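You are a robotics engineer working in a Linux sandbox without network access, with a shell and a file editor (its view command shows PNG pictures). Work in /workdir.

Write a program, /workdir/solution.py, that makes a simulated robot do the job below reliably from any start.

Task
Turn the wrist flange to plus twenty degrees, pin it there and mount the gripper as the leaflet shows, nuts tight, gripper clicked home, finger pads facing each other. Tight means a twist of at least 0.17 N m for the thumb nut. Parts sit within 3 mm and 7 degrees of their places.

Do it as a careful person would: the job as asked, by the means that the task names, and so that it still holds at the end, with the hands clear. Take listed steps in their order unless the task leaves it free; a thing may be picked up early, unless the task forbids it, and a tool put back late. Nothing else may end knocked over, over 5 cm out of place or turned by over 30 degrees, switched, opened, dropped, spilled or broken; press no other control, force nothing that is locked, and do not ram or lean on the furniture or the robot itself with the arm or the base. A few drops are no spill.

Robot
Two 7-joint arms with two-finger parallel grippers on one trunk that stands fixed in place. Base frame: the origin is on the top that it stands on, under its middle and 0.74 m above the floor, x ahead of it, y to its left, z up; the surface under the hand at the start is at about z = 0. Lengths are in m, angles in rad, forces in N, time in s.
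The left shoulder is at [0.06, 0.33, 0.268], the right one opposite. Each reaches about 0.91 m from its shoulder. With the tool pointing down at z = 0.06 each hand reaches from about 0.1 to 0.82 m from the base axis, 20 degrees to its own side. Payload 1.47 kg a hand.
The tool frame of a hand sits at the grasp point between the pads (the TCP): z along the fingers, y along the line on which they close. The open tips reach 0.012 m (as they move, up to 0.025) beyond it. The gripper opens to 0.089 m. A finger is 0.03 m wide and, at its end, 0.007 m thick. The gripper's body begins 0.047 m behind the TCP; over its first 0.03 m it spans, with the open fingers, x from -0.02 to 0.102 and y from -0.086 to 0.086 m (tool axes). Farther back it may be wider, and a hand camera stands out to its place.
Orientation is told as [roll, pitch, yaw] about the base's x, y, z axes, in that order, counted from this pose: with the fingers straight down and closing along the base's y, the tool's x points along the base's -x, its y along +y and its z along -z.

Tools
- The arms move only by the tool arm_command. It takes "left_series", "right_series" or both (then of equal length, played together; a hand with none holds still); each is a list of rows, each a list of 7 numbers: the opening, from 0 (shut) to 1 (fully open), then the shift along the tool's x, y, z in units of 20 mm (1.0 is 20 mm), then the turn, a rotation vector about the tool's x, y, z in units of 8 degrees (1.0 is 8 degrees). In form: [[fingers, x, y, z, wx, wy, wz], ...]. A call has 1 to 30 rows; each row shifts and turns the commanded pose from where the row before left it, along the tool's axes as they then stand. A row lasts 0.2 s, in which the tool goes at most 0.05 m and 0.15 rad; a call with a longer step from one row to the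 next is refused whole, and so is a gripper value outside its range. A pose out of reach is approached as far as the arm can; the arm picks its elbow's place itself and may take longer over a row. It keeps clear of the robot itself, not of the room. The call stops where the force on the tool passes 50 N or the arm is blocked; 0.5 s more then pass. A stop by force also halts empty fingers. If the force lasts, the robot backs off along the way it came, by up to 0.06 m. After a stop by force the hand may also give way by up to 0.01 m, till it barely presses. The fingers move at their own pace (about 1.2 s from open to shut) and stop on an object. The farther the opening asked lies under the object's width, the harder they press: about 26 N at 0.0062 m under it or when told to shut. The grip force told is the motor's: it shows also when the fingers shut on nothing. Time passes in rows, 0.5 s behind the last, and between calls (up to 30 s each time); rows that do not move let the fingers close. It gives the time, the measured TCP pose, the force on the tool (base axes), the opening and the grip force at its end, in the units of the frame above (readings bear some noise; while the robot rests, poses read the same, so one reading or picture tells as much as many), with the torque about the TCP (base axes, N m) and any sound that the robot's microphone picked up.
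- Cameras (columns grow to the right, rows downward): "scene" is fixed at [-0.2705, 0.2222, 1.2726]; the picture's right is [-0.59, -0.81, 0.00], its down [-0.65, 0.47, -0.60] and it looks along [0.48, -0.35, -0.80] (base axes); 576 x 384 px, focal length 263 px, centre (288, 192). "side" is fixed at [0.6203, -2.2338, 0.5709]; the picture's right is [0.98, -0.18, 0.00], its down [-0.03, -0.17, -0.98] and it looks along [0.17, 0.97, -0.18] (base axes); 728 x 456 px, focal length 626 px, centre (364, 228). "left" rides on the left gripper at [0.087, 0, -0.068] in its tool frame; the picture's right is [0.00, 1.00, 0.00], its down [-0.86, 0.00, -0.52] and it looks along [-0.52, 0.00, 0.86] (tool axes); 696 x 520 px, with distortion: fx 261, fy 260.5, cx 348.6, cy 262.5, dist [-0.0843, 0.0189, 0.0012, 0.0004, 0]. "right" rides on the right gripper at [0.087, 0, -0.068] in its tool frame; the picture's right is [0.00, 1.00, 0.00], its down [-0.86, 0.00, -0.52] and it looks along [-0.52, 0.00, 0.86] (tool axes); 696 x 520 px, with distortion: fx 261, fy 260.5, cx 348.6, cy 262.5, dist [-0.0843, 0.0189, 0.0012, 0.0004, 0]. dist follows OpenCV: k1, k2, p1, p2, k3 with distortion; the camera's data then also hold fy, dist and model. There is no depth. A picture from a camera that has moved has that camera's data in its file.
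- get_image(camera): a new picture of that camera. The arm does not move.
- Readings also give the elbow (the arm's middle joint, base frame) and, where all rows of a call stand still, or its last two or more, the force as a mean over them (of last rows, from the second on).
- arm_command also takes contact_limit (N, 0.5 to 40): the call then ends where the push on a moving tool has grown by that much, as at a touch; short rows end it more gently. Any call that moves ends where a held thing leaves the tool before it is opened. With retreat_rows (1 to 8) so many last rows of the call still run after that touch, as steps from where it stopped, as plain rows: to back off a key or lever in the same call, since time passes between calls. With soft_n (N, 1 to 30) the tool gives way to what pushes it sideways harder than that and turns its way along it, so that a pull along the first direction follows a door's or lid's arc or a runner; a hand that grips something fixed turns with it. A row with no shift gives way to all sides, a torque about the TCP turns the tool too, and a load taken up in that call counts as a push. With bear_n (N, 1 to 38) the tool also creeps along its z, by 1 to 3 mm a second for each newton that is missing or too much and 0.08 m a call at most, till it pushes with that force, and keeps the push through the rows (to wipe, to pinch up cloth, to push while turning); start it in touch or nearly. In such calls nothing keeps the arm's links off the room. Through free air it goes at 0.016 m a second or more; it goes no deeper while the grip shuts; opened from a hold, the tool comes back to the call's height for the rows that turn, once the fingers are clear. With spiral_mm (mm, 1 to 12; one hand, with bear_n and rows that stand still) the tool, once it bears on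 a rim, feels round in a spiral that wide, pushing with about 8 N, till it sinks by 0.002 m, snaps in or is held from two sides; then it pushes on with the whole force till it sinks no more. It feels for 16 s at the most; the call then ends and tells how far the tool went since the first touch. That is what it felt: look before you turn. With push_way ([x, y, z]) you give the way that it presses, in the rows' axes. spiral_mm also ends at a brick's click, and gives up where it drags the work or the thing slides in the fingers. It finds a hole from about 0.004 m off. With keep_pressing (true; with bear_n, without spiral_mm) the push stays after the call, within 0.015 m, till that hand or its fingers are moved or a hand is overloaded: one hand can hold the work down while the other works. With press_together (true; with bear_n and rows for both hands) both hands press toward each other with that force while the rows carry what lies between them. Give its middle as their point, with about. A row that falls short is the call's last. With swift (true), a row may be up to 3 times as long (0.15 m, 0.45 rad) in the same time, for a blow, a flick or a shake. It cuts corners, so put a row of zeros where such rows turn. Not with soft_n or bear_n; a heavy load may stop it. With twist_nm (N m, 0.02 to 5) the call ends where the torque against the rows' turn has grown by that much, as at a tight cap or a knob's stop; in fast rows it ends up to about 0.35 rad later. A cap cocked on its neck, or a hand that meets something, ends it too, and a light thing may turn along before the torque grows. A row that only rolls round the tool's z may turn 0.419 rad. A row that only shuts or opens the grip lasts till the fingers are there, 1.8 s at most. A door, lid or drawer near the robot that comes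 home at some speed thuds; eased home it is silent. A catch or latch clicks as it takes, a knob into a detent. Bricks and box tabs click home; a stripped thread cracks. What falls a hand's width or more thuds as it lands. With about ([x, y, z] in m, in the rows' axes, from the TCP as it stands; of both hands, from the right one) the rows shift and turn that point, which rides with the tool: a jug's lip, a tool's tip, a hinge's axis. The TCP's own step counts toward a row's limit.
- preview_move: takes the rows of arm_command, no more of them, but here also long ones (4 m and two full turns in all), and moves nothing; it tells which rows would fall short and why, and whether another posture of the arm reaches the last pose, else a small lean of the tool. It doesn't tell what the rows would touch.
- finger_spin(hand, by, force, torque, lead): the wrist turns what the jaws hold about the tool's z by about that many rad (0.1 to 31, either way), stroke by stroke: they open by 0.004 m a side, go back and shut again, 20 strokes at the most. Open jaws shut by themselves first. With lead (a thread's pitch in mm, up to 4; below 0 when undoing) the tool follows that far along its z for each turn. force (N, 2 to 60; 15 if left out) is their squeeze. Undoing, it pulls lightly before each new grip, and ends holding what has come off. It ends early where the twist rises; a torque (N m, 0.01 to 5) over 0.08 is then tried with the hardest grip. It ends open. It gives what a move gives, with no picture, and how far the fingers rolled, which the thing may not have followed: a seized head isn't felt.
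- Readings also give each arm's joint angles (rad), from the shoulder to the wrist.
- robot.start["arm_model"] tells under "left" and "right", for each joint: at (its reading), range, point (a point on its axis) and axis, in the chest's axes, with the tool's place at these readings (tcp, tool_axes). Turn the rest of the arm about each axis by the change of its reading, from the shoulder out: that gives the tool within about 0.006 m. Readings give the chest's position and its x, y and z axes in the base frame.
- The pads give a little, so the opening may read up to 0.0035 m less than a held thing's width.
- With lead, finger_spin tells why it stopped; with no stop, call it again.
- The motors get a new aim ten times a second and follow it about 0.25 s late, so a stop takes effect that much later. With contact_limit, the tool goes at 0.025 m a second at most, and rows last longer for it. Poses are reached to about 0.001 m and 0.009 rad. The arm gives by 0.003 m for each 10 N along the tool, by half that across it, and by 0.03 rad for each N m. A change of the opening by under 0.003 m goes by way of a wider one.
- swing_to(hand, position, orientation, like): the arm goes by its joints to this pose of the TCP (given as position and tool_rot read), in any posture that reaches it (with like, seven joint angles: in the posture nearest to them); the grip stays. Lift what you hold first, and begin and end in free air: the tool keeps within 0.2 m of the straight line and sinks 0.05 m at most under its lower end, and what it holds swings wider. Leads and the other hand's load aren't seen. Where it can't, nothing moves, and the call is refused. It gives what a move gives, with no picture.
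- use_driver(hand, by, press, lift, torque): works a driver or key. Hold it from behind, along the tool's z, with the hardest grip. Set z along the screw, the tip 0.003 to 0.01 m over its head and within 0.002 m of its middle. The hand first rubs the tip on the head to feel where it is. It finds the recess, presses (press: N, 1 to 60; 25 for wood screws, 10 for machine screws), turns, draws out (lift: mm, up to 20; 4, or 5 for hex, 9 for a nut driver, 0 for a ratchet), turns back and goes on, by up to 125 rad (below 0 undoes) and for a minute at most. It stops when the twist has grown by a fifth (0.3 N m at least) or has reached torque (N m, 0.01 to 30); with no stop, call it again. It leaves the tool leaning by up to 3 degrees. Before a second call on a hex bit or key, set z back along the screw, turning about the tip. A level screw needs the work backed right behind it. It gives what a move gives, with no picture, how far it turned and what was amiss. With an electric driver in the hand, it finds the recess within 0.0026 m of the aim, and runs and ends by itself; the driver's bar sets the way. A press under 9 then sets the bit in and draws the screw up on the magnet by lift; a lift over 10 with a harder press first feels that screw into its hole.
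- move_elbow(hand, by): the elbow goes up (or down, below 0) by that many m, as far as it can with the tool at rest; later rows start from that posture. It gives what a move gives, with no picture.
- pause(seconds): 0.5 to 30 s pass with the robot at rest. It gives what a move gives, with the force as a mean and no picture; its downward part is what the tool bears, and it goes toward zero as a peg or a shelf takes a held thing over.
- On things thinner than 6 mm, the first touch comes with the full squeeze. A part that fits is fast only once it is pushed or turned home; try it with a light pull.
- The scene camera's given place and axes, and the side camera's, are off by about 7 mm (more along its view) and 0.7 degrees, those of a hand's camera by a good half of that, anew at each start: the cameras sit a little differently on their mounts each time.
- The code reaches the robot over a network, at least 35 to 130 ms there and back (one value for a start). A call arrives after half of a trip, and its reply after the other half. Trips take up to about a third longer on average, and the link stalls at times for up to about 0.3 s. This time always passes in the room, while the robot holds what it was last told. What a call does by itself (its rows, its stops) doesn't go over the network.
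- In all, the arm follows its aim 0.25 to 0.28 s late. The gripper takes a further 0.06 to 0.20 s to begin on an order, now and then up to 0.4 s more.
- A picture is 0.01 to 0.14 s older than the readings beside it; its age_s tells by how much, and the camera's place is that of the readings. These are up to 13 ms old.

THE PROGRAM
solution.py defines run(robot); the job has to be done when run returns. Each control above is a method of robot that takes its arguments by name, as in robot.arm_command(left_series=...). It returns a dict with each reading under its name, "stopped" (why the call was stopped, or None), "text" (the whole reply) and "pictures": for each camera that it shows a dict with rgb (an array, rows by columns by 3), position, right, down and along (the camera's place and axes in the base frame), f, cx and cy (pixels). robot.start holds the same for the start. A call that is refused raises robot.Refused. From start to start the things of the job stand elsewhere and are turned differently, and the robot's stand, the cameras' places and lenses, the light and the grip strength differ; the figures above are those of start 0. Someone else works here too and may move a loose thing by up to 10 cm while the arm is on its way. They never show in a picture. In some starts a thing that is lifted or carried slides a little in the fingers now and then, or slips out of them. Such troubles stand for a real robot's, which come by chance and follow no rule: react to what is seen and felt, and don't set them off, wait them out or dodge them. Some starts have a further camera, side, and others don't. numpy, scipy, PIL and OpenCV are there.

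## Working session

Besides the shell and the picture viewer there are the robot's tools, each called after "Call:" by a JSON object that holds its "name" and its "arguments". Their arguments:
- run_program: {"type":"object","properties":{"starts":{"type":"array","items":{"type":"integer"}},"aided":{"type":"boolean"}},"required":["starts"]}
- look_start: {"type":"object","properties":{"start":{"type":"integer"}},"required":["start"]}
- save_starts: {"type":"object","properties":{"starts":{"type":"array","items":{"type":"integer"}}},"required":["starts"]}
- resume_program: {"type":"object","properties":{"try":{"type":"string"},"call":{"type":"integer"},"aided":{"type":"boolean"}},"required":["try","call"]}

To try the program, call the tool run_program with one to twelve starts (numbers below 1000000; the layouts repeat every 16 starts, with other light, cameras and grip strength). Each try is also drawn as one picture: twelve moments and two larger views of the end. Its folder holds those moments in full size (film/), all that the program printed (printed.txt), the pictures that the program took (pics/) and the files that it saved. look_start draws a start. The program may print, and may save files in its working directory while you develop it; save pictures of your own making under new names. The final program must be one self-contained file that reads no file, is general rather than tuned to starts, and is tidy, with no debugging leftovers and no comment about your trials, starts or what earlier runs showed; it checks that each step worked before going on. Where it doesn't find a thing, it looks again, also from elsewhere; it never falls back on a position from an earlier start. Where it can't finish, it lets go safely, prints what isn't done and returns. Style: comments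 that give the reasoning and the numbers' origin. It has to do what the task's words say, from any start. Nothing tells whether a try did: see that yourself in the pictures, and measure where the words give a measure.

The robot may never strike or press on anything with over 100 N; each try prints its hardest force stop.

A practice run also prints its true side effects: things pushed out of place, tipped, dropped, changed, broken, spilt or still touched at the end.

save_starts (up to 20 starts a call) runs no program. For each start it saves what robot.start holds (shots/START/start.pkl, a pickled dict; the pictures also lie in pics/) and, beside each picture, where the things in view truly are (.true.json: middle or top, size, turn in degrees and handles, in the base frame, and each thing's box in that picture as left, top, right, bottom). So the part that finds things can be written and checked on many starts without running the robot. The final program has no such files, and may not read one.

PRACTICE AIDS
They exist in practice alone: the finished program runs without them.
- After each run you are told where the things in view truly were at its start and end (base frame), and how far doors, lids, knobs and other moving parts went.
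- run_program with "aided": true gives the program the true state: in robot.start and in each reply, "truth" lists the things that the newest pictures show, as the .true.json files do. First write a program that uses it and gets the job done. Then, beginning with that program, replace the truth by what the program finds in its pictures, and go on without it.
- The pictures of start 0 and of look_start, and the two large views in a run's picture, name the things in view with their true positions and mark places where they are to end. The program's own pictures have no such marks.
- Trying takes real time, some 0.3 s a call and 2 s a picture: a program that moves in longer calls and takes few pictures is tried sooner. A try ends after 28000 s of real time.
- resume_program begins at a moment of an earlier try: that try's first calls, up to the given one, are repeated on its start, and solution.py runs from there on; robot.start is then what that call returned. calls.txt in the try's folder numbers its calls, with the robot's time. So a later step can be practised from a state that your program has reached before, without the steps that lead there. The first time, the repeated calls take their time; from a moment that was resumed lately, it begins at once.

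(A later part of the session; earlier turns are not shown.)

```bash
cd /workdir; sleep 5; sed -n 1301,1730p solution.py
```

```text
                T = search(kind, views, self.blockers())
            if T is not None:
                self.things.append(Thing(kind, T))
        if self.missing():
            self.fruitless += 1
            return
        self.first_survey = overviews
        for view in overviews:
            view.parts = [(t.kind.shape, t.pose) for t in self.things if t.kind is not BLOCK]

    def in_holes(self, kind, views):
        """(likeness, pose) of a part in the likeliest of the places made for it: a free seat, or,
        as the dowel comes, 8 mm deep in one of the block's holes."""
        places = [raised(self.flange() @ seat, kind.thread) for seat in self.free_seats(kind) if self.first_survey]
        if kind is DOWEL:
            places += [block.pose @ pose(x * MM, 0, 22 * MM) for block in self.loose(BLOCK) for x in (20, -20)]
        found = [(0, None)]
        for T in places:
            close = sorted(views, key=lambda view: norm((view.camera - T)[:3, 3]))[:8]
            T = slide_to_edges(kind.shape, T, close, self.blockers(), (2, 1.5))
            found.append((likeness(kind.shape, T, close, self.blockers()) or 0, T))
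        return max(found, key=first)

    def dismiss(self, thing):
        """Forget a thing that turned out not to be where it seemed."""
        self.things.remove(thing)
        self.mirages.append(thing.place)

    def confirm(self, thing, views, least):
        """Refine a loose thing's pose from new pictures. If they show it with less than that
        likeness it has been moved, and is forgotten."""
        shape, blockers, turn = thing.kind.shape, self.blockers(thing), thing.kind.yaw_spread(thing.pose)
        if likeness(shape, thing.pose, views, blockers) is None:
            return True
        fits = []
        # A fit can take an edge for its neighbour, so a middling one is begun again from all round.
        for shift in 3 * MM * np.array([(0, 0), (1, 0), (-1, 0), (0, 1), (0, -1)]):
            T = slide_to_edges(shape, pose(*shift) @ thing.pose, views, blockers, turn=turn)
            fits.append((likeness(shape, T, views, blockers) or 0, T))
            if fits[-1][0] > 0.78:
                break
        score, T = max(fits, key=first)
        if score < least:
            self.things.remove(thing)
            return False
        if score > LIKELY:
            thing.pose = T
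        return True

    def close_views(self, place):
        """Pictures of a place from three sides, taken from as near as is safe."""
        room = Room(self.blockers())
        arm = self.use(min(self.arms, key=lambda arm: abs(norm(place[:2] - arm.shoulder) - 0.3)))
        out = place[:2] - arm.shoulder
        spot = arm.shoulder + unit(out) * np.clip(norm(out), 0.24, 0.58)
        arm.fingers, views = 1.0, []
        arm.straighten()
        for twist in (-1.9, 0.0, 1.9):
            T = arm.over((*spot, place[2] + 0.06), twist)
            while T[2, 3] < TRAVEL_HEIGHT and clearance(T, FULL_OPENING, room.points) < 0.015:
                T = raised(T, 0.02)
            if arm.reaches(arm.route(arm.aim, T)) and arm.follow(arm.route(arm.aim, T)):
                views.append(arm.look())
        return views

    def examine(self, thing):
        """Tell from close pictures just how a disturbed thing lies. False if it is not there."""
        kind, place, blockers = thing.kind, thing.place, self.blockers(thing)
        views = self.close_views(place)
        levels = [thing.level] + [level for level in LEVELS if 3 * MM < abs(level - thing.level) < 0.02
                                  and ledge(blockers, place + circle(15, 0), level).any()]
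        found = [best_pose(kind, raised(rest, level), place, views, blockers)
                 for level in levels for rest in kind.rests]
        # A propped-up pose has more freedom to please the pictures, so it has to do clearly better.
        for _, flat in sorted(found, key=first)[-4:] if views else []:
            T = lean_to_edges(kind.shape, flat, views, blockers)
            if separation(T, flat) > 0.008 and min(abs(Thing(kind, T).level - level) for level in levels) < 2 * MM:
                found.append(((likeness(kind.shape, T, views, blockers) or 0) - 0.1, T))
        score, T = max(found, key=first)
        # From this near, a part shows with 0.65 or more. Less will do once a search has failed.
        if score < max(LIKELY, 0.62 - 0.06 * self.fruitless):
            self.dismiss(thing)
            return False
        thing.pose = T
        return True

    def sightings(self, kind, views):
        """The poses at which the pictures seem to show a thing of the kind, the likeliest first."""
        def rank(score, T):
            """The table is a likelier place than a ledge, and one that has misled before is least so."""
            thing = Thing(kind, T)
            misled = sum(norm(thing.place - place) < 0.02 for place in self.mirages)
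            return score - 0.08 * (thing.level > MM) - 0.15 * misled

        found = [self.in_holes(kind, views)]
        for level in LEVELS:
            found += candidates(kind, kind.rests, level, views, self.blockers())
            ranked = sorted([(rank(score, T), T) for score, T in found if score > 0.9 * LIKELY], key=first)[::-1]
            if ranked and ranked[0][0] > CERTAIN:
                break
        return [T for _, T in ranked[:3]]

    def look_again(self):
        """Survey the table anew for what is missing, in whatever way it may lie now."""
        views = [view for arm in list(self.arms) for view in self.survey(arm)]
        for thing in self.loose():
            self.confirm(thing, views, LIKELY)
        for view, earlier in itertools.product(views, self.first_survey):
            if separation(view.camera, earlier.camera) < 0.015:
                view.before = earlier
        for kind in self.missing():
            for T in self.sightings(kind, views):
                self.things.append(Thing(kind, T))
                if self.examine(self.things[-1]):
                    break
        self.fruitless = self.fruitless + 1 if self.missing() else 0


# --------------------------------------------------------------------------------------------
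# Choosing a grip
# --------------------------------------------------------------------------------------------

FINGER_GAP = 6 * MM         # between an open pad and the part
LIFT = 65 * MM              # lifted by this much, a part is above all the loose ones


@dataclass(eq=False)
class Grip:
    """One way of holding a part."""
    tool: np.ndarray        # the tool's pose in the part's axes
    width: float            # of the part between the pads
    opening: float          # of the fingers as they come and go
    cost: float
    square: bool            # whether the part's pose in the fingers is sure enough to stand it up,
    true: bool              # and to mount it


@dataclass(eq=False)
class Plan:
    """Which arm takes a part, how, and where to."""
    thing: Thing
    arm: Arm
    grip: Grip
    end: np.ndarray         # the part's pose at the end
    seat: np.ndarray        # that place on the flange; None if it is on the table
    slant: tuple = (0, 0)   # how far the hand goes along x and y as it lifts the part, for each m up

    @property
    def pick(self):
        return self.thing.pose @ self.grip.tool

    @property
    def place(self):
        return self.end @ self.grip.tool

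    @property
    def above(self):
        return raised(self.place, self.thing.kind.entry + 0.03)

    def lifted(self, height):
        return lift(self.slant, height) @ self.pick


def lift(slant, height):
    return pose(slant[0] * height, slant[1] * height, height)


def sloping(frame):
    """Whether two faces stand too far from upright to follow them with the hand, one tip of which
    would then be high above the table. A level hand holds them by their edges."""
    return abs(frame[2, 1]) > 0.1


def pad_places(thing, hold, frame, lean, tolerant):
    """Yields (cost, tool, middle of the contact) for a hand that closes along the frame's y,
    leans about that line, and reaches as far down as it may, at several places along the part."""
    face, pads = apply(frame, hold.face), hand_boxes(hold.width * MM)[:1]
    line = unit(frame[:3, 1] * (1, 1, not sloping(frame)))
    down = unit(line * line[2] - (0, 0, 1))
    square = motion(face.mean(0))
    square[:3, :3] = np.c_[np.cross(line, down), line, down]
    floor = max(thing.level + 1.5 * MM, face[:, 2].mean() - 16 * MM)     # the pads are 42 mm long
    if min(frame[2, 2], abs(thing.pose[2, 2])) > 0.99:
        floor = thing.level + hold.floor * MM
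    for slide in np.arange(-42, 43, 3) * MM:
        tool = square @ pose(slide) @ motion(turn=(0, lean, 0)) @ pose(z=-pads[0, 5])
        sink = min(lowest(tool, pads), lowest(tool, pads + np.array([0, 0, 1, 1, 0, 0]) * FINGER_GAP)) - floor
        tool = motion(down * sink / -down[2]) @ tool
        local = apply(inverse(tool), face)
        # Only what lies 1.5 mm inside the pad's edges counts, for the errors in the part's place.
        contact = (abs(local[:, 0]) < 13.5 * MM) & (abs(local[:, 2] - pads[0, 4:].mean()) < 19.5 * MM)
        extent = norm(np.ptp(local[contact], axis=0)) if contact.any() else 0.0
        if extent > (2.5 if tolerant else 3.5) * MM:
            # A part turns between the pads if their contact is short, or far from under its weight.
            middle = face[contact].mean(0)
            lever = norm((middle - apply(thing.pose, thing.kind.middle))[:2])
            yield 8 * MM / extent + lever / (15 * MM) + abs(local[contact, 0].mean()) / (30 * MM), tool, middle


def grips(thing, tolerant):
    """Yields the grips of a part as it lies. With tolerant, there are also those that hold it
    off the pads' middle or askew, and the hand's angles go in finer steps."""
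    kind, back, fine = thing.kind, inverse(thing.pose), 1 + tolerant
    on_end = abs(thing.pose[2, 2]) > 0.99
    skews = (0, 15, -15, 30, -30) if tolerant and (kind.symmetry or not on_end) else (0,)
    for hold, flip in itertools.product(kind.holds, kind.flips):
        # The fingers close about level: a round part offers such a line within half a step.
        frames = [frame for frame in (thing.pose @ flip @ frame for frame in hold.frames(24 * fine))
                  if abs(frame[2, 1]) < (0.45 if hold.reach else 0.07)]
        half_length = min(15, hold.reach if on_end or hold.ends else kind.middle[2] / MM)
        for frame, lean in itertools.product(frames, np.linspace(-60, 60, 8 * fine + 1) * DEG):
            places = sorted(pad_places(thing, hold, frame, lean, tolerant), key=first)
            for (cost, tool, middle), skew in itertools.product(places if tolerant else places[:1], skews):
                span = (hold.width / math.cos(skew * DEG) + 2 * half_length * abs(math.tan(skew * DEG))) * MM
                span += sloping(frame) * abs(frame[2, 1]) * (hold.top - hold.floor) * MM
                foot_free = lowest(flip @ back @ tool, hand_boxes(span)[:1]) > 0
                square = foot_free and norm(apply(back, middle)[:2]) < 8 * MM and not skew and not sloping(frame)
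                yield Grip(back @ about(middle, pose(yaw=skew * DEG)) @ tool, hold.width * MM, span + 2 * FINGER_GAP,
                           cost + abs(skew) / 20 + (not hold.true), square, square and hold.true)


def on_table(kind, rest, grip, spot):
    """(cost, pose) of a part that is tilted like the given rest and brought to the spot, in twelve
    turns. Where the pads reach below it, it is let go a little above the table."""
    heading = math.atan2(rest[1, 2], rest[0, 2])
    rest = pose(yaw=-heading) @ pose(*-apply(rest, kind.middle)[:2], -Thing(kind, rest).level) @ rest
    tips = min(lowest(rest @ grip.tool, hand_boxes(opening)) for opening in (grip.width, grip.opening))
    hover = max(0, 1.4 * MM - tips)
    if hover > (5 if rest[2, 2] > 0.99 else 10) * MM:       # from higher up, a standing part would topple
        return []
    return [(hover / MM, pose(*spot, hover, yaw * DEG) @ rest) for yaw in range(0, 360, 30)]


class Planner:
    """Chooses the arm, the grip and the place for a part."""

    def __init__(self, bench):
        self.bench = bench
        self.tried = []         # (arm, tool) of the grips so far; where one failed, others go first
        self.chance = np.random.default_rng(0)

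    def repeats(self, arm, tool):
        return sum(other is arm and separation(tool, T) < 0.03 for other, T in self.tried)

    def choose(self, kind):
        """A plan that brings a loose part to a free seat, or None. A part that is hemmed in or has
        fallen over may have to be stood on a free spot first, or at worst be laid there."""
        things = self.bench.loose(kind)
        if not things:
            raise Setback(f"the {kind.name} was not found")
        for tolerant, goals in ((False, [self.seats]), (True, [self.seats, self.stands, self.topples]),
                                (True, [self.layovers])):
            options = []
            for thing in things:
                room, offered = Room(self.bench.blockers(thing)), list(grips(thing, tolerant))
                for arm in self.bench.arms:
                    options += self.options(thing, arm, room, offered, goals, MIN_CLEARANCE if tolerant else 4 * MM)
            plan = self.first_in_reach(options)
            if plan:
                return plan
        return None

    def picks(self, thing, arm, room, offered, berth):
        """Yields (cost, grip, slant) for the grips that the hand can get to with that berth. Where it
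        cannot come straight down because of the dial, a leaning hand may still reach in under it."""
        stand, corners = self.bench.stand, apply(thing.pose, thing.kind.shape.corners)

        def covered(slant):
            return STAND_HULL.contains(apply(inverse(stand) @ lift(slant, LIFT), corners), 2 * MM).any()

        near = berth == MIN_CLEARANCE and norm((thing.pose - stand)[:2, 3]) < 0.15
        bare, free = room.bare, not covered((0, 0))
        for grip in offered:
            pick = thing.pose @ grip.tool
            cost = room.strain(arm, pick, grip.opening, berth) if free else math.inf
            if cost < math.inf:
                yield grip.cost + cost, grip, (0, 0)
            elif near and (cost := bare.strain(arm, pick, grip.opening)) < math.inf:
                for share in (0.5, 1):      # of the hand's own lean
                    slant = share * pick[:2, 2] / pick[2, 2]
                    if not covered(slant) and all(
                            space.strain(arm, lift(slant, LIFT * part) @ pick, grip.opening) < math.inf
                            for space, part in ((room, 1), (bare, 2 / 3), (bare, 1 / 3))):
                        yield grip.cost + cost + 4, grip, slant
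                        break

    def options(self, thing, arm, room, offered, goals, berth, count=30):
        """(cost, plan) for the handiest distinct grips that suit both the thing and one of the goals."""
        options = []
        for cost, grip, slant in sorted(self.picks(thing, arm, room, offered, berth), key=first):
            pick = thing.pose @ grip.tool
            if any(separation(pick, plan.pick) < 0.015 for _, plan in options if plan.grip.square or not grip.square):
                continue
            # The open hand has to clear the part itself, and the closing one must catch nothing else.
            if min(clearance(grip.tool, grip.opening, cloud(thing.kind.shape)),
                   clearance(pick, grip.width, room.bare.things)) < MIN_CLEARANCE:
                continue
            end_cost, plan = self.best_end(thing, arm, room, grip, goals)
            if plan:
                plan.slant = slant
                options.append((cost + end_cost + 2 * self.repeats(arm, pick), plan))
            if len(options) == count:
                break
        return options

    @staticmethod
    def best_end(thing, arm, room, grip, goals):
        """(cost, plan) for the handiest end within the first of the goals that this grip allows.
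        A goal lists ends as (cost, the part's pose, seat)."""
        for goal in goals:
            ends = [(extra + room.strain(arm, end @ grip.tool, grip.opening), end, seat)
                    for extra, end, seat in goal(thing, arm, room, grip)]
            for cost, end, seat in sorted(ends, key=first):
                # What passes between the open pads, such as a stud, may still be in the way of the shut ones.
                if cost < math.inf and clearance(raised(end @ grip.tool, 3 * MM), grip.width, room.things) > 2 * MM:
                    return cost, Plan(thing, arm, grip, end, seat)
        return math.inf, None

    def seats(self, thing, arm, _, grip):
        """The goal of a free seat on the flange, in every turn that looks the same."""
        kind, flange = thing.kind, self.bench.flange(arm)
        twins = [t.pose for t in self.bench.things if t.kind is kind and t is not thing]     # mounted or not
        return [(0, flange @ seat @ turn @ flip, seat) for seat in SEATS[kind]
                if grip.true and all(norm((flange @ seat - T)[:3, 3]) > 0.02 for T in twins)
                for turn, flip in itertools.product(kind.turns, kind.flips)]

    @staticmethod
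    def stands(thing, arm, room, grip):
        """The goal of standing on a free spot. Only a square grip rights a part."""
        if not grip.square and thing.pose[2, 2] < 0.99:
            return []
        return [(4 + cost, T, None) for cost, T in on_table(thing.kind, UPRIGHT, grip, room.free_spot(arm))]

    @staticmethod
    def topples(thing, arm, room, grip):
        """The goal, for a part that is upside down, of being tipped so far that it falls over."""
        pick = thing.pose @ grip.tool
        lean = math.atan2(pick[2, 0], -pick[2, 2])
        rests = [DOWN @ motion(turn=(0, lean + way * thing.kind.topple, 0)) @ inverse(grip.tool)
                 for way in (1, -1) if thing.pose[2, 2] < -0.6]
        return [(8 + cost, T, None) for rest in rests
                for cost, T in on_table(thing.kind, rest, grip, room.free_spot(arm))]

    def layovers(self, thing, arm, room, grip):
        """The goal of lying on a free spot as it does now, but turned to suit the next grip."""
        return [(cost + self.prospect(Thing(thing.kind, T), arm, room), T, None)
                for cost, T in on_table(thing.kind, thing.pose, grip, room.free_spot(arm))
                if separation(T, thing.pose) > 0.04 and room.strain(arm, T @ grip.tool, grip.opening) < math.inf]

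    def prospect(self, thing, arm, room):
        """The cost of righting a part from the arm's free spot; it depends on where its head points."""
        key = arm, round(math.atan2(thing.pose[1, 2], thing.pose[0, 2]) / (30 * DEG)) % 12
        if key not in room.prospects:
            offered = [grip for grip in grips(thing, True) if grip.square]
            costs = sorted(cost for other in self.bench.arms for cost, _ in self.options(
                thing, other, room, offered, [self.seats, self.stands], 4 * MM, count=3))
            room.prospects[key] = np.mean((costs + [18] * 3)[:3])      # 18: dearer than any real plan
        return room.prospects[key]

    def way_in(self, plan):
        """The hand's way to its grip. Near a column or the easel, a leaning hand has more room if
        it comes along its own axis than straight down."""
        low = plan.lifted(LIFT)
        slanting = low @ pose(z=-0.06 - 0.08 * norm(low[:2, 2]))
        points = Room(self.bench.blockers(plan.thing)).points
        high = max(aloft(low, slanting[2, 3]), slanting, key=lambda T: clearance(T, FULL_OPENING, points))
        return [high, low, plan.pick]

    def way_out(self, plan):
        """The way from the grip to above the place, no higher than it takes to pass everything by 2 cm."""
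        arm, room = plan.arm, Room(self.bench.blockers(plan.thing))

        def clear(tool):
            local = apply(plan.grip.tool @ inverse(tool), room.points)
            return (not plan.thing.kind.shape.contains(local[norm(local) < 0.1], 0.02).any()
                    and room.strain(arm, tool, plan.grip.width, 0.02) < math.inf)

        high, low, _ = self.way_in(plan)
        for height in np.linspace(0.1, TRAVEL_HEIGHT, 11):
            across = [aloft(high, height), *arm.arc(aloft(high, height), aloft(plan.above, height))]
            if all(map(clear, steps(across, 0.02, 0.2))):
                break
        return [low, high, *across, plan.above]

    def first_in_reach(self, options):
        """The cheapest plan that the robot's own preview confirms, or None."""
        options = sorted(options, key=first)
        for _ in range(30):
            if not options:
                break
            _, plan = options[0]
            arm, way = self.bench.use(plan.arm), self.way_in(plan)
            arm.fingers = plan.grip.opening / FULL_OPENING
            arm.straighten()
            if arm.reaches(arm.route(arm.aim, way[0]) + way[1:] + self.way_out(plan)):
                return plan
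            # Plans much like this one would fall short as well.
            options = [(cost, other) for cost, other in options if other.arm is not arm
                       or max(separation(other.pick, plan.pick), separation(other.place, plan.place) / 4) > 0.03]
        return None

    def slides(self, thing, room):
        """Yields the level directions in which a part can slide, each with (cost, length) for pushes of
        2 to 4 cm. They leave an open hand no fewer ways to come down on the part; the more, the cheaper."""
        part, blockers = apply(raised(thing.pose, 2 * MM), cloud(thing.kind.shape)), self.bench.blockers(thing)
        hands = [tool_pose(part.mean(0), yaw * DEG) @ motion(turn=(0, lean * DEG, 0)) @ pose(z=-0.03)
                 for yaw in range(0, 360, 30) for lean in (-30, 0, 30)]

        def ease(shift):
            return math.sqrt(np.mean([room.strain(arm, motion(shift) @ T, 0.04) < math.inf
                                      for T in hands for arm in self.bench.arms]))

        before = ease((0, 0, 0))
        for heading in np.arange(0, 360, 22.5) * DEG:
            way, lengths = apply(pose(yaw=heading), (1, 0, 0)), []
            for length in (0.01, 0.02, 0.03, 0.04):
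                if any(shape.contains(apply(inverse(T), part + way * length), -2 * MM).any() for shape, T in blockers):
                    break
                if length > 0.01 and (after := ease(way * length)) >= before:
                    lengths.append((-30 * after - 100 * length, length))
            if lengths:
                yield way, lengths

    def pushes(self, thing, room):
        """Yields (cost, arm, start, end) for shut fingers that go from behind a part along the table.
        Few of the hand's angles fit into such corners, so each try draws new ones."""
        part, middle = apply(thing.pose, cloud(thing.kind.shape)), apply(thing.pose, thing.kind.middle)
        draws = self.chance.uniform(-1, 1, (600, 4)) * (math.pi, 60 * DEG, 45 * DEG, 14 * MM)
        for (way, lengths), (yaw, lean, tilt, aside) in itertools.product(self.slides(thing, room), draws):
            start = tool_pose(middle, yaw) @ motion(turn=(tilt, lean, 0)) @ pose(aside, 0, 4 * MM - finger_tip(0))
```

```bash
cd /workdir; sleep 5; sed -n 1731,2200p solution.py
```

```text
            start = raised(start, thing.level + 2 * MM - lowest(start, hand_boxes(0)[:1]))
            if clearance(start, 0, middle[None]) > 2 * MM:
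                continue
            while clearance(start, 0, part) < 2 * MM:
                start = pose(*way * -4 * MM) @ start
            for arm in self.bench.arms:
                if (strain := room.bare.strain(arm, start, 0)) < math.inf:
                    strain += 2 * self.repeats(arm, start)
                    yield from ((cost + strain, arm, start, pose(*way * length) @ start) for cost, length in lengths)

    def nudge(self, thing):
        """An arm and its waypoints for pushing a part toward more room. The hand comes in along its own axis."""
        room = Room(self.bench.blockers(thing))

        def clear_ways():
            for _, arm, start, end in sorted(self.pushes(thing, room), key=first):
                path = [start @ pose(z=-0.12), start, end]
                if room.strain(arm, path[0], 0) < math.inf and all(
                        room.bare.strain(arm, T, 0) < math.inf for T in steps(path[::-1], 0.01, 1)):
                    yield arm, path

        for arm, path in itertools.islice(clear_ways(), 30):
            self.bench.use(arm).fingers = 0.0
            arm.straighten()
            if arm.reaches(arm.route(arm.aim, path[0]) + path[1:]):
                self.tried.append((arm, path[1]))
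                return arm, path
        raise Setback(f"the {thing.kind.name} lies where the fingers can neither grip nor push it")


# --------------------------------------------------------------------------------------------
# The job
# --------------------------------------------------------------------------------------------

SEATED = 2.5 * MM           # a part that shows less than this above its seat is home (3 mm are allowed)
TIGHT = 0.175               # N m, just over the 0.17 N m asked for
FIRM = 0.25                 # N m, what the nuts get where the pads' friction allows it
TRIES = 14                  # of one step; righting a fallen part can take four of them


class Job:
    """The steps of the job. Each raises a Setback unless it has seen or felt that it worked."""

    def __init__(self, robot):
        self.robot, self.bench = robot, Bench(robot)
        self.planner = Planner(self.bench)

    # ---- The flange ----

    def turn_flange(self):
        """Pinch the orange tab and lead it round, until the pictures show the angle asked for."""
        bench, room = self.bench, Room(self.bench.blockers())

        def on_tab(arm, angle, yaw):
            tool = tool_pose((-62 * MM, 0, 99 * MM + finger_tip(18 * MM)), yaw)     # 4 mm over the dial
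            return bench.stand_for[arm] @ pose(yaw=angle) @ tool

        _, arm, yaw = min(((room.strain(arm, raised(on_tab(arm, TARGET_ANGLE / 2, yaw), 0.03), 0.03), arm, yaw)
                           for arm in bench.arms for yaw in (0, math.pi)), key=first)
        bench.use(arm).fingers = 32 * MM / FULL_OPENING
        arm.travel(raised(on_tab(arm, bench.angle, yaw), 0.05))
        self.find_angle(arm)
        arm.approach(raised(on_tab(arm, bench.angle, yaw), 0.015))
        arm.move([on_tab(arm, bench.angle, yaw)], contact_limit=8)
        arm.set_opening(14 * MM)        # 4 mm under the tab's width: a moderate squeeze
        arm.move([on_tab(arm, a, yaw) for a in np.linspace(bench.angle, TARGET_ANGLE, 11)[1:-1]], contact_limit=15)
        arm.approach(on_tab(arm, TARGET_ANGLE, yaw))
        arm.set_opening(32 * MM)
        arm.move([raised(arm.aim, 0.06)])
        arm.set_opening(FULL_OPENING)
        self.find_angle(arm)
        if abs(bench.angle - TARGET_ANGLE) > 1.2 * DEG:     # the pin's play in its two holes
            raise Setback(f"the flange stands at {bench.angle / DEG:.1f} degrees")

    def find_angle(self, arm):
        """Read the flange's angle from a new picture, wherever on the dial it stands."""
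        stand, views = self.bench.stand_for[arm], [arm.look()]
        self.bench.angle = max(DIAL, key=lambda angle: likeness(FLANGE, stand @ pose(yaw=angle), views, [], 3) or 0)
        self.refine_angle(arm, views)

    def refine_angle(self, arm, views):
        bench = self.bench
        parts = [(t.kind.shape, t.pose) for t in bench.things]
        x, _ = fit(lambda x: [(view, FLANGE, bench.flange(arm) @ pose(x[1], x[2], 0, x[0]), parts) for view in views],
                   [3 * DEG, 0.3 * MM, 0.3 * MM])
        bench.angle += x[0]

    # ---- Picking up and putting down ----

    @staticmethod
    def headroom(plan, T):
        """How far the hand has to rise to be clear of the part at that pose."""
        top = apply(T, plan.thing.kind.shape.corners)[:, 2].max()
        return top - lowest(T @ plan.grip.tool, hand_boxes(plan.grip.opening)[:1])

    def pick(self, plan):
        """Look at the part twice on the way down, since someone may move it, and lift it."""
        bench, arm, thing, grip = self.bench, plan.arm, plan.thing, plan.grip
        arm.travel(self.planner.way_in(plan)[0])
        views = [arm.look()]
        nearby = [t for t in bench.loose() if norm((t.pose - thing.pose)[:2, 3]) < 0.16]
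        if not all([bench.confirm(t, views, DOUBTFUL) for t in nearby]):
            raise Setback(f"things have moved round the {thing.kind.name}")
        headroom = self.headroom(plan, thing.pose)
        arm.way_back = [plan.lifted(LIFT)] if any(plan.slant) else []
        arm.move([plan.lifted(LIFT), plan.lifted(headroom + 0.02)], stride=0.015)
        views.append(arm.look())
        if not bench.confirm(thing, views[1:], DOUBTFUL) or not bench.confirm(thing, views, LIKELY):
            raise Setback(f"the {thing.kind.name} has moved")
        arm.approach(plan.lifted(headroom + 5 * MM))
        arm.follow([plan.pick], contact_limit=6)
        if arm.tool[2, 3] > plan.pick[2, 3] + 3 * MM:
            raise Setback(f"the hand did not get down to the {thing.kind.name}")
        arm.approach(plan.pick)
        arm.set_opening(0)
        if not self.holds(plan) or arm.opening > grip.opening - 2 * FINGER_GAP + 3 * MM:
            bench.dismiss(thing)
            raise Setback(f"the fingers did not close on the {thing.kind.name}")
        # The pads centre the part between them; along them it stays where the arm met it.
        grip.tool = grip.tool @ motion((inverse(plan.pick) @ arm.tool)[:3, 3] * (1, 0, 1))
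        if not arm.follow([lift(plan.slant, 0.015) @ arm.aim], stride=5 * MM, contact_limit=15):
            raise Setback(f"the {thing.kind.name} did not come away")
        arm.load = plan
        arm.move(arm.way_back, stride=0.015)
        arm.way_back = []

    def carry(self, plan):
        plan.arm.move(self.planner.way_out(plan), stride=0.025)

    @staticmethod
    def holds(plan):
        return plan.arm.opening > plan.grip.width - 4.5 * MM        # the pads give by 3.5 mm

    def release(self, plan):
        arm, thing = plan.arm, plan.thing
        arm.relax()
        thing.pose = arm.tool @ inverse(plan.grip.tool)
        arm.set_opening(plan.grip.opening)
        arm.load = None
        arm.move([raised(arm.aim, self.headroom(plan, thing.pose) + 0.02)], stride=0.01)

    def set_down(self, plan):
        """Stand the held part on the table, and see how it came to rest."""
        plan.arm.approach(raised(plan.place, 0.02))
        plan.arm.push(0.03, 3)
        self.release(plan)
        plan.thing.pose = plan.end
        self.bench.examine(plan.thing)

    def nudge(self, thing):
        """Push a part out of its corner with the shut fingers, gently, and see how it came to lie."""
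        arm, (high, start, end) = self.planner.nudge(thing)
        arm.travel(high)
        arm.approach(high)
        arm.way_back = [high]
        arm.move([start], stride=5 * MM, contact_limit=5)
        arm.way_back = [start, high]
        arm.follow([end], stride=3 * MM, contact_limit=5)
        thing.pose = pose(*(arm.aim - start)[:2, 3]) @ thing.pose
        arm.rise()
        self.bench.examine(thing)

    # ---- Mounting ----

    def clicked(self):
        """Whether the gripper's catch has snapped in, and not popped out since."""
        return [sound for sound in self.bench.heard if sound in ("snap", "pop")][-1:] == ["snap"]

    def press_till_click(self, arm):
        """Press down, harder each time, unless the gripper's catch holds already. True if it does."""
        for force in (12, 20, 30):
            if not self.clicked():
                arm.push(15 * MM, force, 1 * MM)
                arm.relax()
        return self.clicked()

    def lower_in(self, plan):
        """Press the held part into its seat, feeling for the holes if it stands on their rims."""
        arm, kind = plan.arm, plan.thing.kind

        def gap():
            return arm.tool[2, 3] - plan.place[2, 3] - kind.thread

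        # A finger is not pressed beyond its seat: a push on one jaw can lever the gripper's catch open.
        beyond = -0.3 * MM if kind is FINGER else 6 * MM
        arm.push(gap() + beyond, 6)
        if gap() < -5.5 * MM:
            raise Setback(f"the {kind.name} met nothing at its seat")
        if 0.8 * MM < gap() < kind.entry - 3 * MM and kind is not NUT:      # in, but binding
            arm.push(gap() + beyond, 12)
        if gap() > 1.5 * MM and not arm.feel_in(12) and gap() > 1.5 * MM:
            return False
        if kind is not GRIPPER:
            return True
        arm.relax()
        self.press_till_click(arm)
        withstands_pull = arm.push(-4 * MM, 5, 0.4 * MM)
        self.press_till_click(arm)
        return withstands_pull

    def insert(self, plan):
        arm, kind = plan.arm, plan.thing.kind
        along_pads = unit(np.cross(plan.place[:3, 1], (0, 0, 1)))       # the only way the part can have slid aside
        for aside in (0, 4 * MM, -4 * MM):
            for height in (14 * MM, 6 * MM):
                arm.approach(motion(aside * along_pads) @ raised(plan.place, kind.entry + height))
            if self.holds(plan) and self.lower_in(plan) and self.holds(plan):
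                self.release(plan)
                plan.thing.pose = plan.end
                return
            if not self.holds(plan):
                raise Setback(f"the {kind.name} slipped out of the fingers")
            arm.move([aloft(arm.aim, plan.place[2, 3] + kind.entry + 0.025)], stride=0.005)
        raise Setback(f"the {kind.name} did not go in")

    def spin_nut(self, plan, way):
        """Spin a nut down (way 1) or off its thread (way -1), with the hand upright over it and two
        turns a call. True if it got tight."""
        arm, opening = plan.arm, 34 * MM

        def tips_at(height):
            return apply(plan.end, (0, 0, height + finger_tip(24 * MM)))

        def straddle():
            """Tips at 14 mm stay over the plate's pins while they follow the thread, 1 mm a turn."""
            arm.approach(tool_pose(tips_at(14 * MM), yaw_of(arm.aim @ DOWN)))

        def withstands(twist):
            """Whether the nut resists that twist, in one stroke from the middle of the wrist's range."""
            arm.move([arm.aim @ motion(turn=(0, 0, arm.sign * arm.joints[-1]))])
            straddle()
            arm.set_opening(0)
            arm.follow([arm.aim @ motion(turn=(0, 0, 2.5))], twist_nm=twist)
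            resisted = "torque grew" in arm.state["text"]
            arm.set_opening(opening)
            return resisted

        arm.fingers, tight = opening / FULL_OPENING, False
        self.stand_hand_up(arm, arm.over(tips_at(0.045), 0))
        arm.approach(arm.over(tips_at(0.032), 0))
        for turns in range(2, 16, 2):
            straddle()
            reply = arm.call(self.robot.finger_spin, hand=arm.side, by=way * 4 * math.pi, lead=way * 1.0,
                             torque=FIRM if way > 0 else 2 * FIRM)
            arm.aim = arm.tool
            # The thread has six turns. Beyond them, a weak grip may just be sliding round the nut.
            tight = "rose to the torque" in reply["text"] or (way > 0 and turns > 6 and withstands(TIGHT))
            if tight or "off its thread" in reply["text"]:
                break
        arm.set_opening(opening)
        arm.move([raised(arm.aim, 0.03)], stride=0.01)
        arm.unwind()
        return tight

    @staticmethod
    def stand_hand_up(arm, target):
        """Go to an upright pose over the work; a leaning hand first rises to where it can swing."""
        high = target[2, 3] + 0.1 * norm(arm.aim[:2, 2])
        start = aloft(arm.aim, high)
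        arm.move([start, *arm.arc(start, aloft(target, high)), target], stride=0.015)

    def inspect(self, arm, thing):
        """Measure, in two pictures from different sides, how far above its place a part sits."""
        bench, shape = self.bench, thing.kind.shape
        top = max(apply(T, s.corners)[:, 2].max() for s, T in bench.blockers() if s not in (TRUNK, EASEL))
        above, twist = (*thing.pose[:2, 3], top + 0.045), np.clip(arm.posture(arm.aim)[2], -2.4, 2.4)
        arm.fingers = 1.0
        self.stand_hand_up(arm, arm.over(above, twist))
        views = [arm.look()]
        arm.move(arm.arc(arm.aim, arm.over(above, twist - math.copysign(2.0, twist))))
        views.append(arm.look())
        self.refine_angle(arm, views)
        blockers, meant, fits = bench.blockers(thing), thing.pose, []

        def moved(x):
            return pose(*x[:3]) @ meant @ pose(yaw=x[3])

        for reaches in ((9, 6, 4, 3, 2, 1.5, 1.5), (3, 2, 1.5)):        # far from its seat, and close to it
            x, _ = fit(lambda x: [(view, shape, moved(x), blockers) for view in views],
                       [1 * MM, 1 * MM, 5 * MM, thing.kind.yaw_spread(meant) / 4], reaches)
            fits.append((likeness(shape, moved(x), views, blockers) or 0, x))
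        score, x = max(fits, key=first)
        if score > CERTAIN and norm(x[:2]) < SEATED and x[2] > -SEATED:
            return x[2]
        # In doubt, it is looked for round there in more pictures.
        if not bench.examine(thing) or shape.mismatch(thing.pose, meant) > SEATED:
            raise Setback(f"the {thing.kind.name} does not show where it was put")
        return thing.pose[2, 3] - meant[2, 3]

    def mount(self, kind):
        """Bring one part of the kind to its seat, and check that it sits there."""
        if self.bench.missing():
            self.bench.look_again()
        plan = self.planner.choose(kind)
        if plan is None:
            self.nudge(self.bench.loose(kind)[0])
            raise Setback(f"the {kind.name} had to be pushed to where it can be gripped")
        self.planner.tried.append((plan.arm, plan.pick))
        self.pick(plan)
        self.carry(plan)
        if plan.seat is None:
            self.set_down(plan)
            raise Setback(f"the {kind.name} had to be set down for another grip")
        self.insert(plan)
        fast = kind is not NUT or self.spin_nut(plan, 1)
        height = self.inspect(plan.arm, plan.thing)
        if height > SEATED or not fast:
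            if kind is NUT:
                self.spin_nut(plan, -1)
            plan.thing.pose = raised(plan.end, kind.thread or height)
            raise Setback(f"the {kind.name} did not go home")
        plan.thing.seat = plan.seat

    def secure_gripper(self):
        """If the catch has popped open under the work on the fingers, press on both their tops."""
        if self.clicked():
            return
        arm = self.bench.arms[0]
        opening = 17 * MM           # each tip then lies over a finger's top, 12 mm off the middle
        top = apply(SEATS[FINGER][0], FINGER.shape.corners)[:, 2].max()
        ways = [self.bench.flange(arm) @ tool_pose((0, 0, top + finger_tip(opening)), yaw * DEG) for yaw in (90, -90)]
        over = min(ways, key=lambda T: abs(arm.posture(T)[2]))
        arm.fingers = opening / FULL_OPENING
        arm.travel(raised(over, 0.02))
        for height in (10 * MM, 5 * MM):
            arm.approach(raised(over, height))
        self.press_till_click(arm)
        arm.move([raised(over, 0.02)], stride=0.005)
        if not self.clicked():
            raise Setback("the gripper's catch did not take")

    # ---- The whole ----

    def clear_hand(self):
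        """After a setback: put down what the hand still holds, open it and rise."""
        bench, arm = self.bench, self.bench.arms[0]
        plan = arm.load
        if plan:
            arm.call(self.robot.pause, seconds=2)       # fingers that have lost the part shut
            if self.holds(plan):
                arm.straighten()
                room = Room(bench.blockers(plan.thing))
                ends = [end for rest in (UPRIGHT, plan.thing.pose)
                        for _, end in on_table(plan.thing.kind, rest, plan.grip, room.free_spot(arm))]
                # Upright if that is handy, else as it lay, and at worst back where it was.
                plan.end = min(ends, default=plan.thing.pose,
                               key=lambda T: room.strain(arm, T @ plan.grip.tool, plan.grip.opening) - 3 * T[2, 2])
                arm.travel(plan.above)
                self.set_down(plan)
            else:
                bench.things.remove(plan.thing)
                arm.load = None
        if arm.fingers * FULL_OPENING < arm.opening - 2 * MM:
            arm.set_opening(arm.opening + 2 * FINGER_GAP)
        arm.straighten()

    def withdraw(self):
        self.clear_hand()
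        for arm in self.bench.arms:
            arm.park()

    def attempt(self, step, *arguments):
        """Repeat a step till it works, with the hand cleared after each setback. False if it never did."""
        for tried in range(TRIES):
            try:
                if tried:
                    self.clear_hand()
                step(*arguments)
                return True
            except (Setback, self.robot.Refused, ValueError, IndexError) as setback:
                # The last two are numpy's answer to pictures that show nothing to work on.
                print(f"Setback: {setback}.")
        return False

    def work(self):
        """Take the steps in the leaflet's order. Returns the names of those that were not done."""
        steps = [("find the stand and the parts", self.bench.get_bearings),
                 ("turn the flange to +20 degrees", self.turn_flange)]
        steps += [(f"fit the {ordinal}{kind.name}", self.mount, kind) for kind, seats in SEATS.items()
                  for ordinal in (("first ", "second ") if len(seats) > 1 else ("",))]
        steps += [("make sure that the gripper is clicked home", self.secure_gripper)]
        while steps and self.attempt(*steps[0][1:]):
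            del steps[0]
        if not self.attempt(self.withdraw):
            steps += [("take the hands clear",)]
        return [first(step) for step in steps]


def run(robot):
    undone = Job(robot).work()
    print("Not done: " + "; ".join(undone) + "." if undone else "The gripper is mounted.")
```

```bash
cd /workdir; cp -r src /tmp/src_047; cp solution.py /tmp/solution_047.py; grep -nE '\blog\(|truth|pickle|open\(' solution.py
```

```text
667:    red, green, blue = np.moveaxis(np.log(sample(cv2.GaussianBlur(image, (0, 0), 0.8), pixels) + 15), -1, 0)
```

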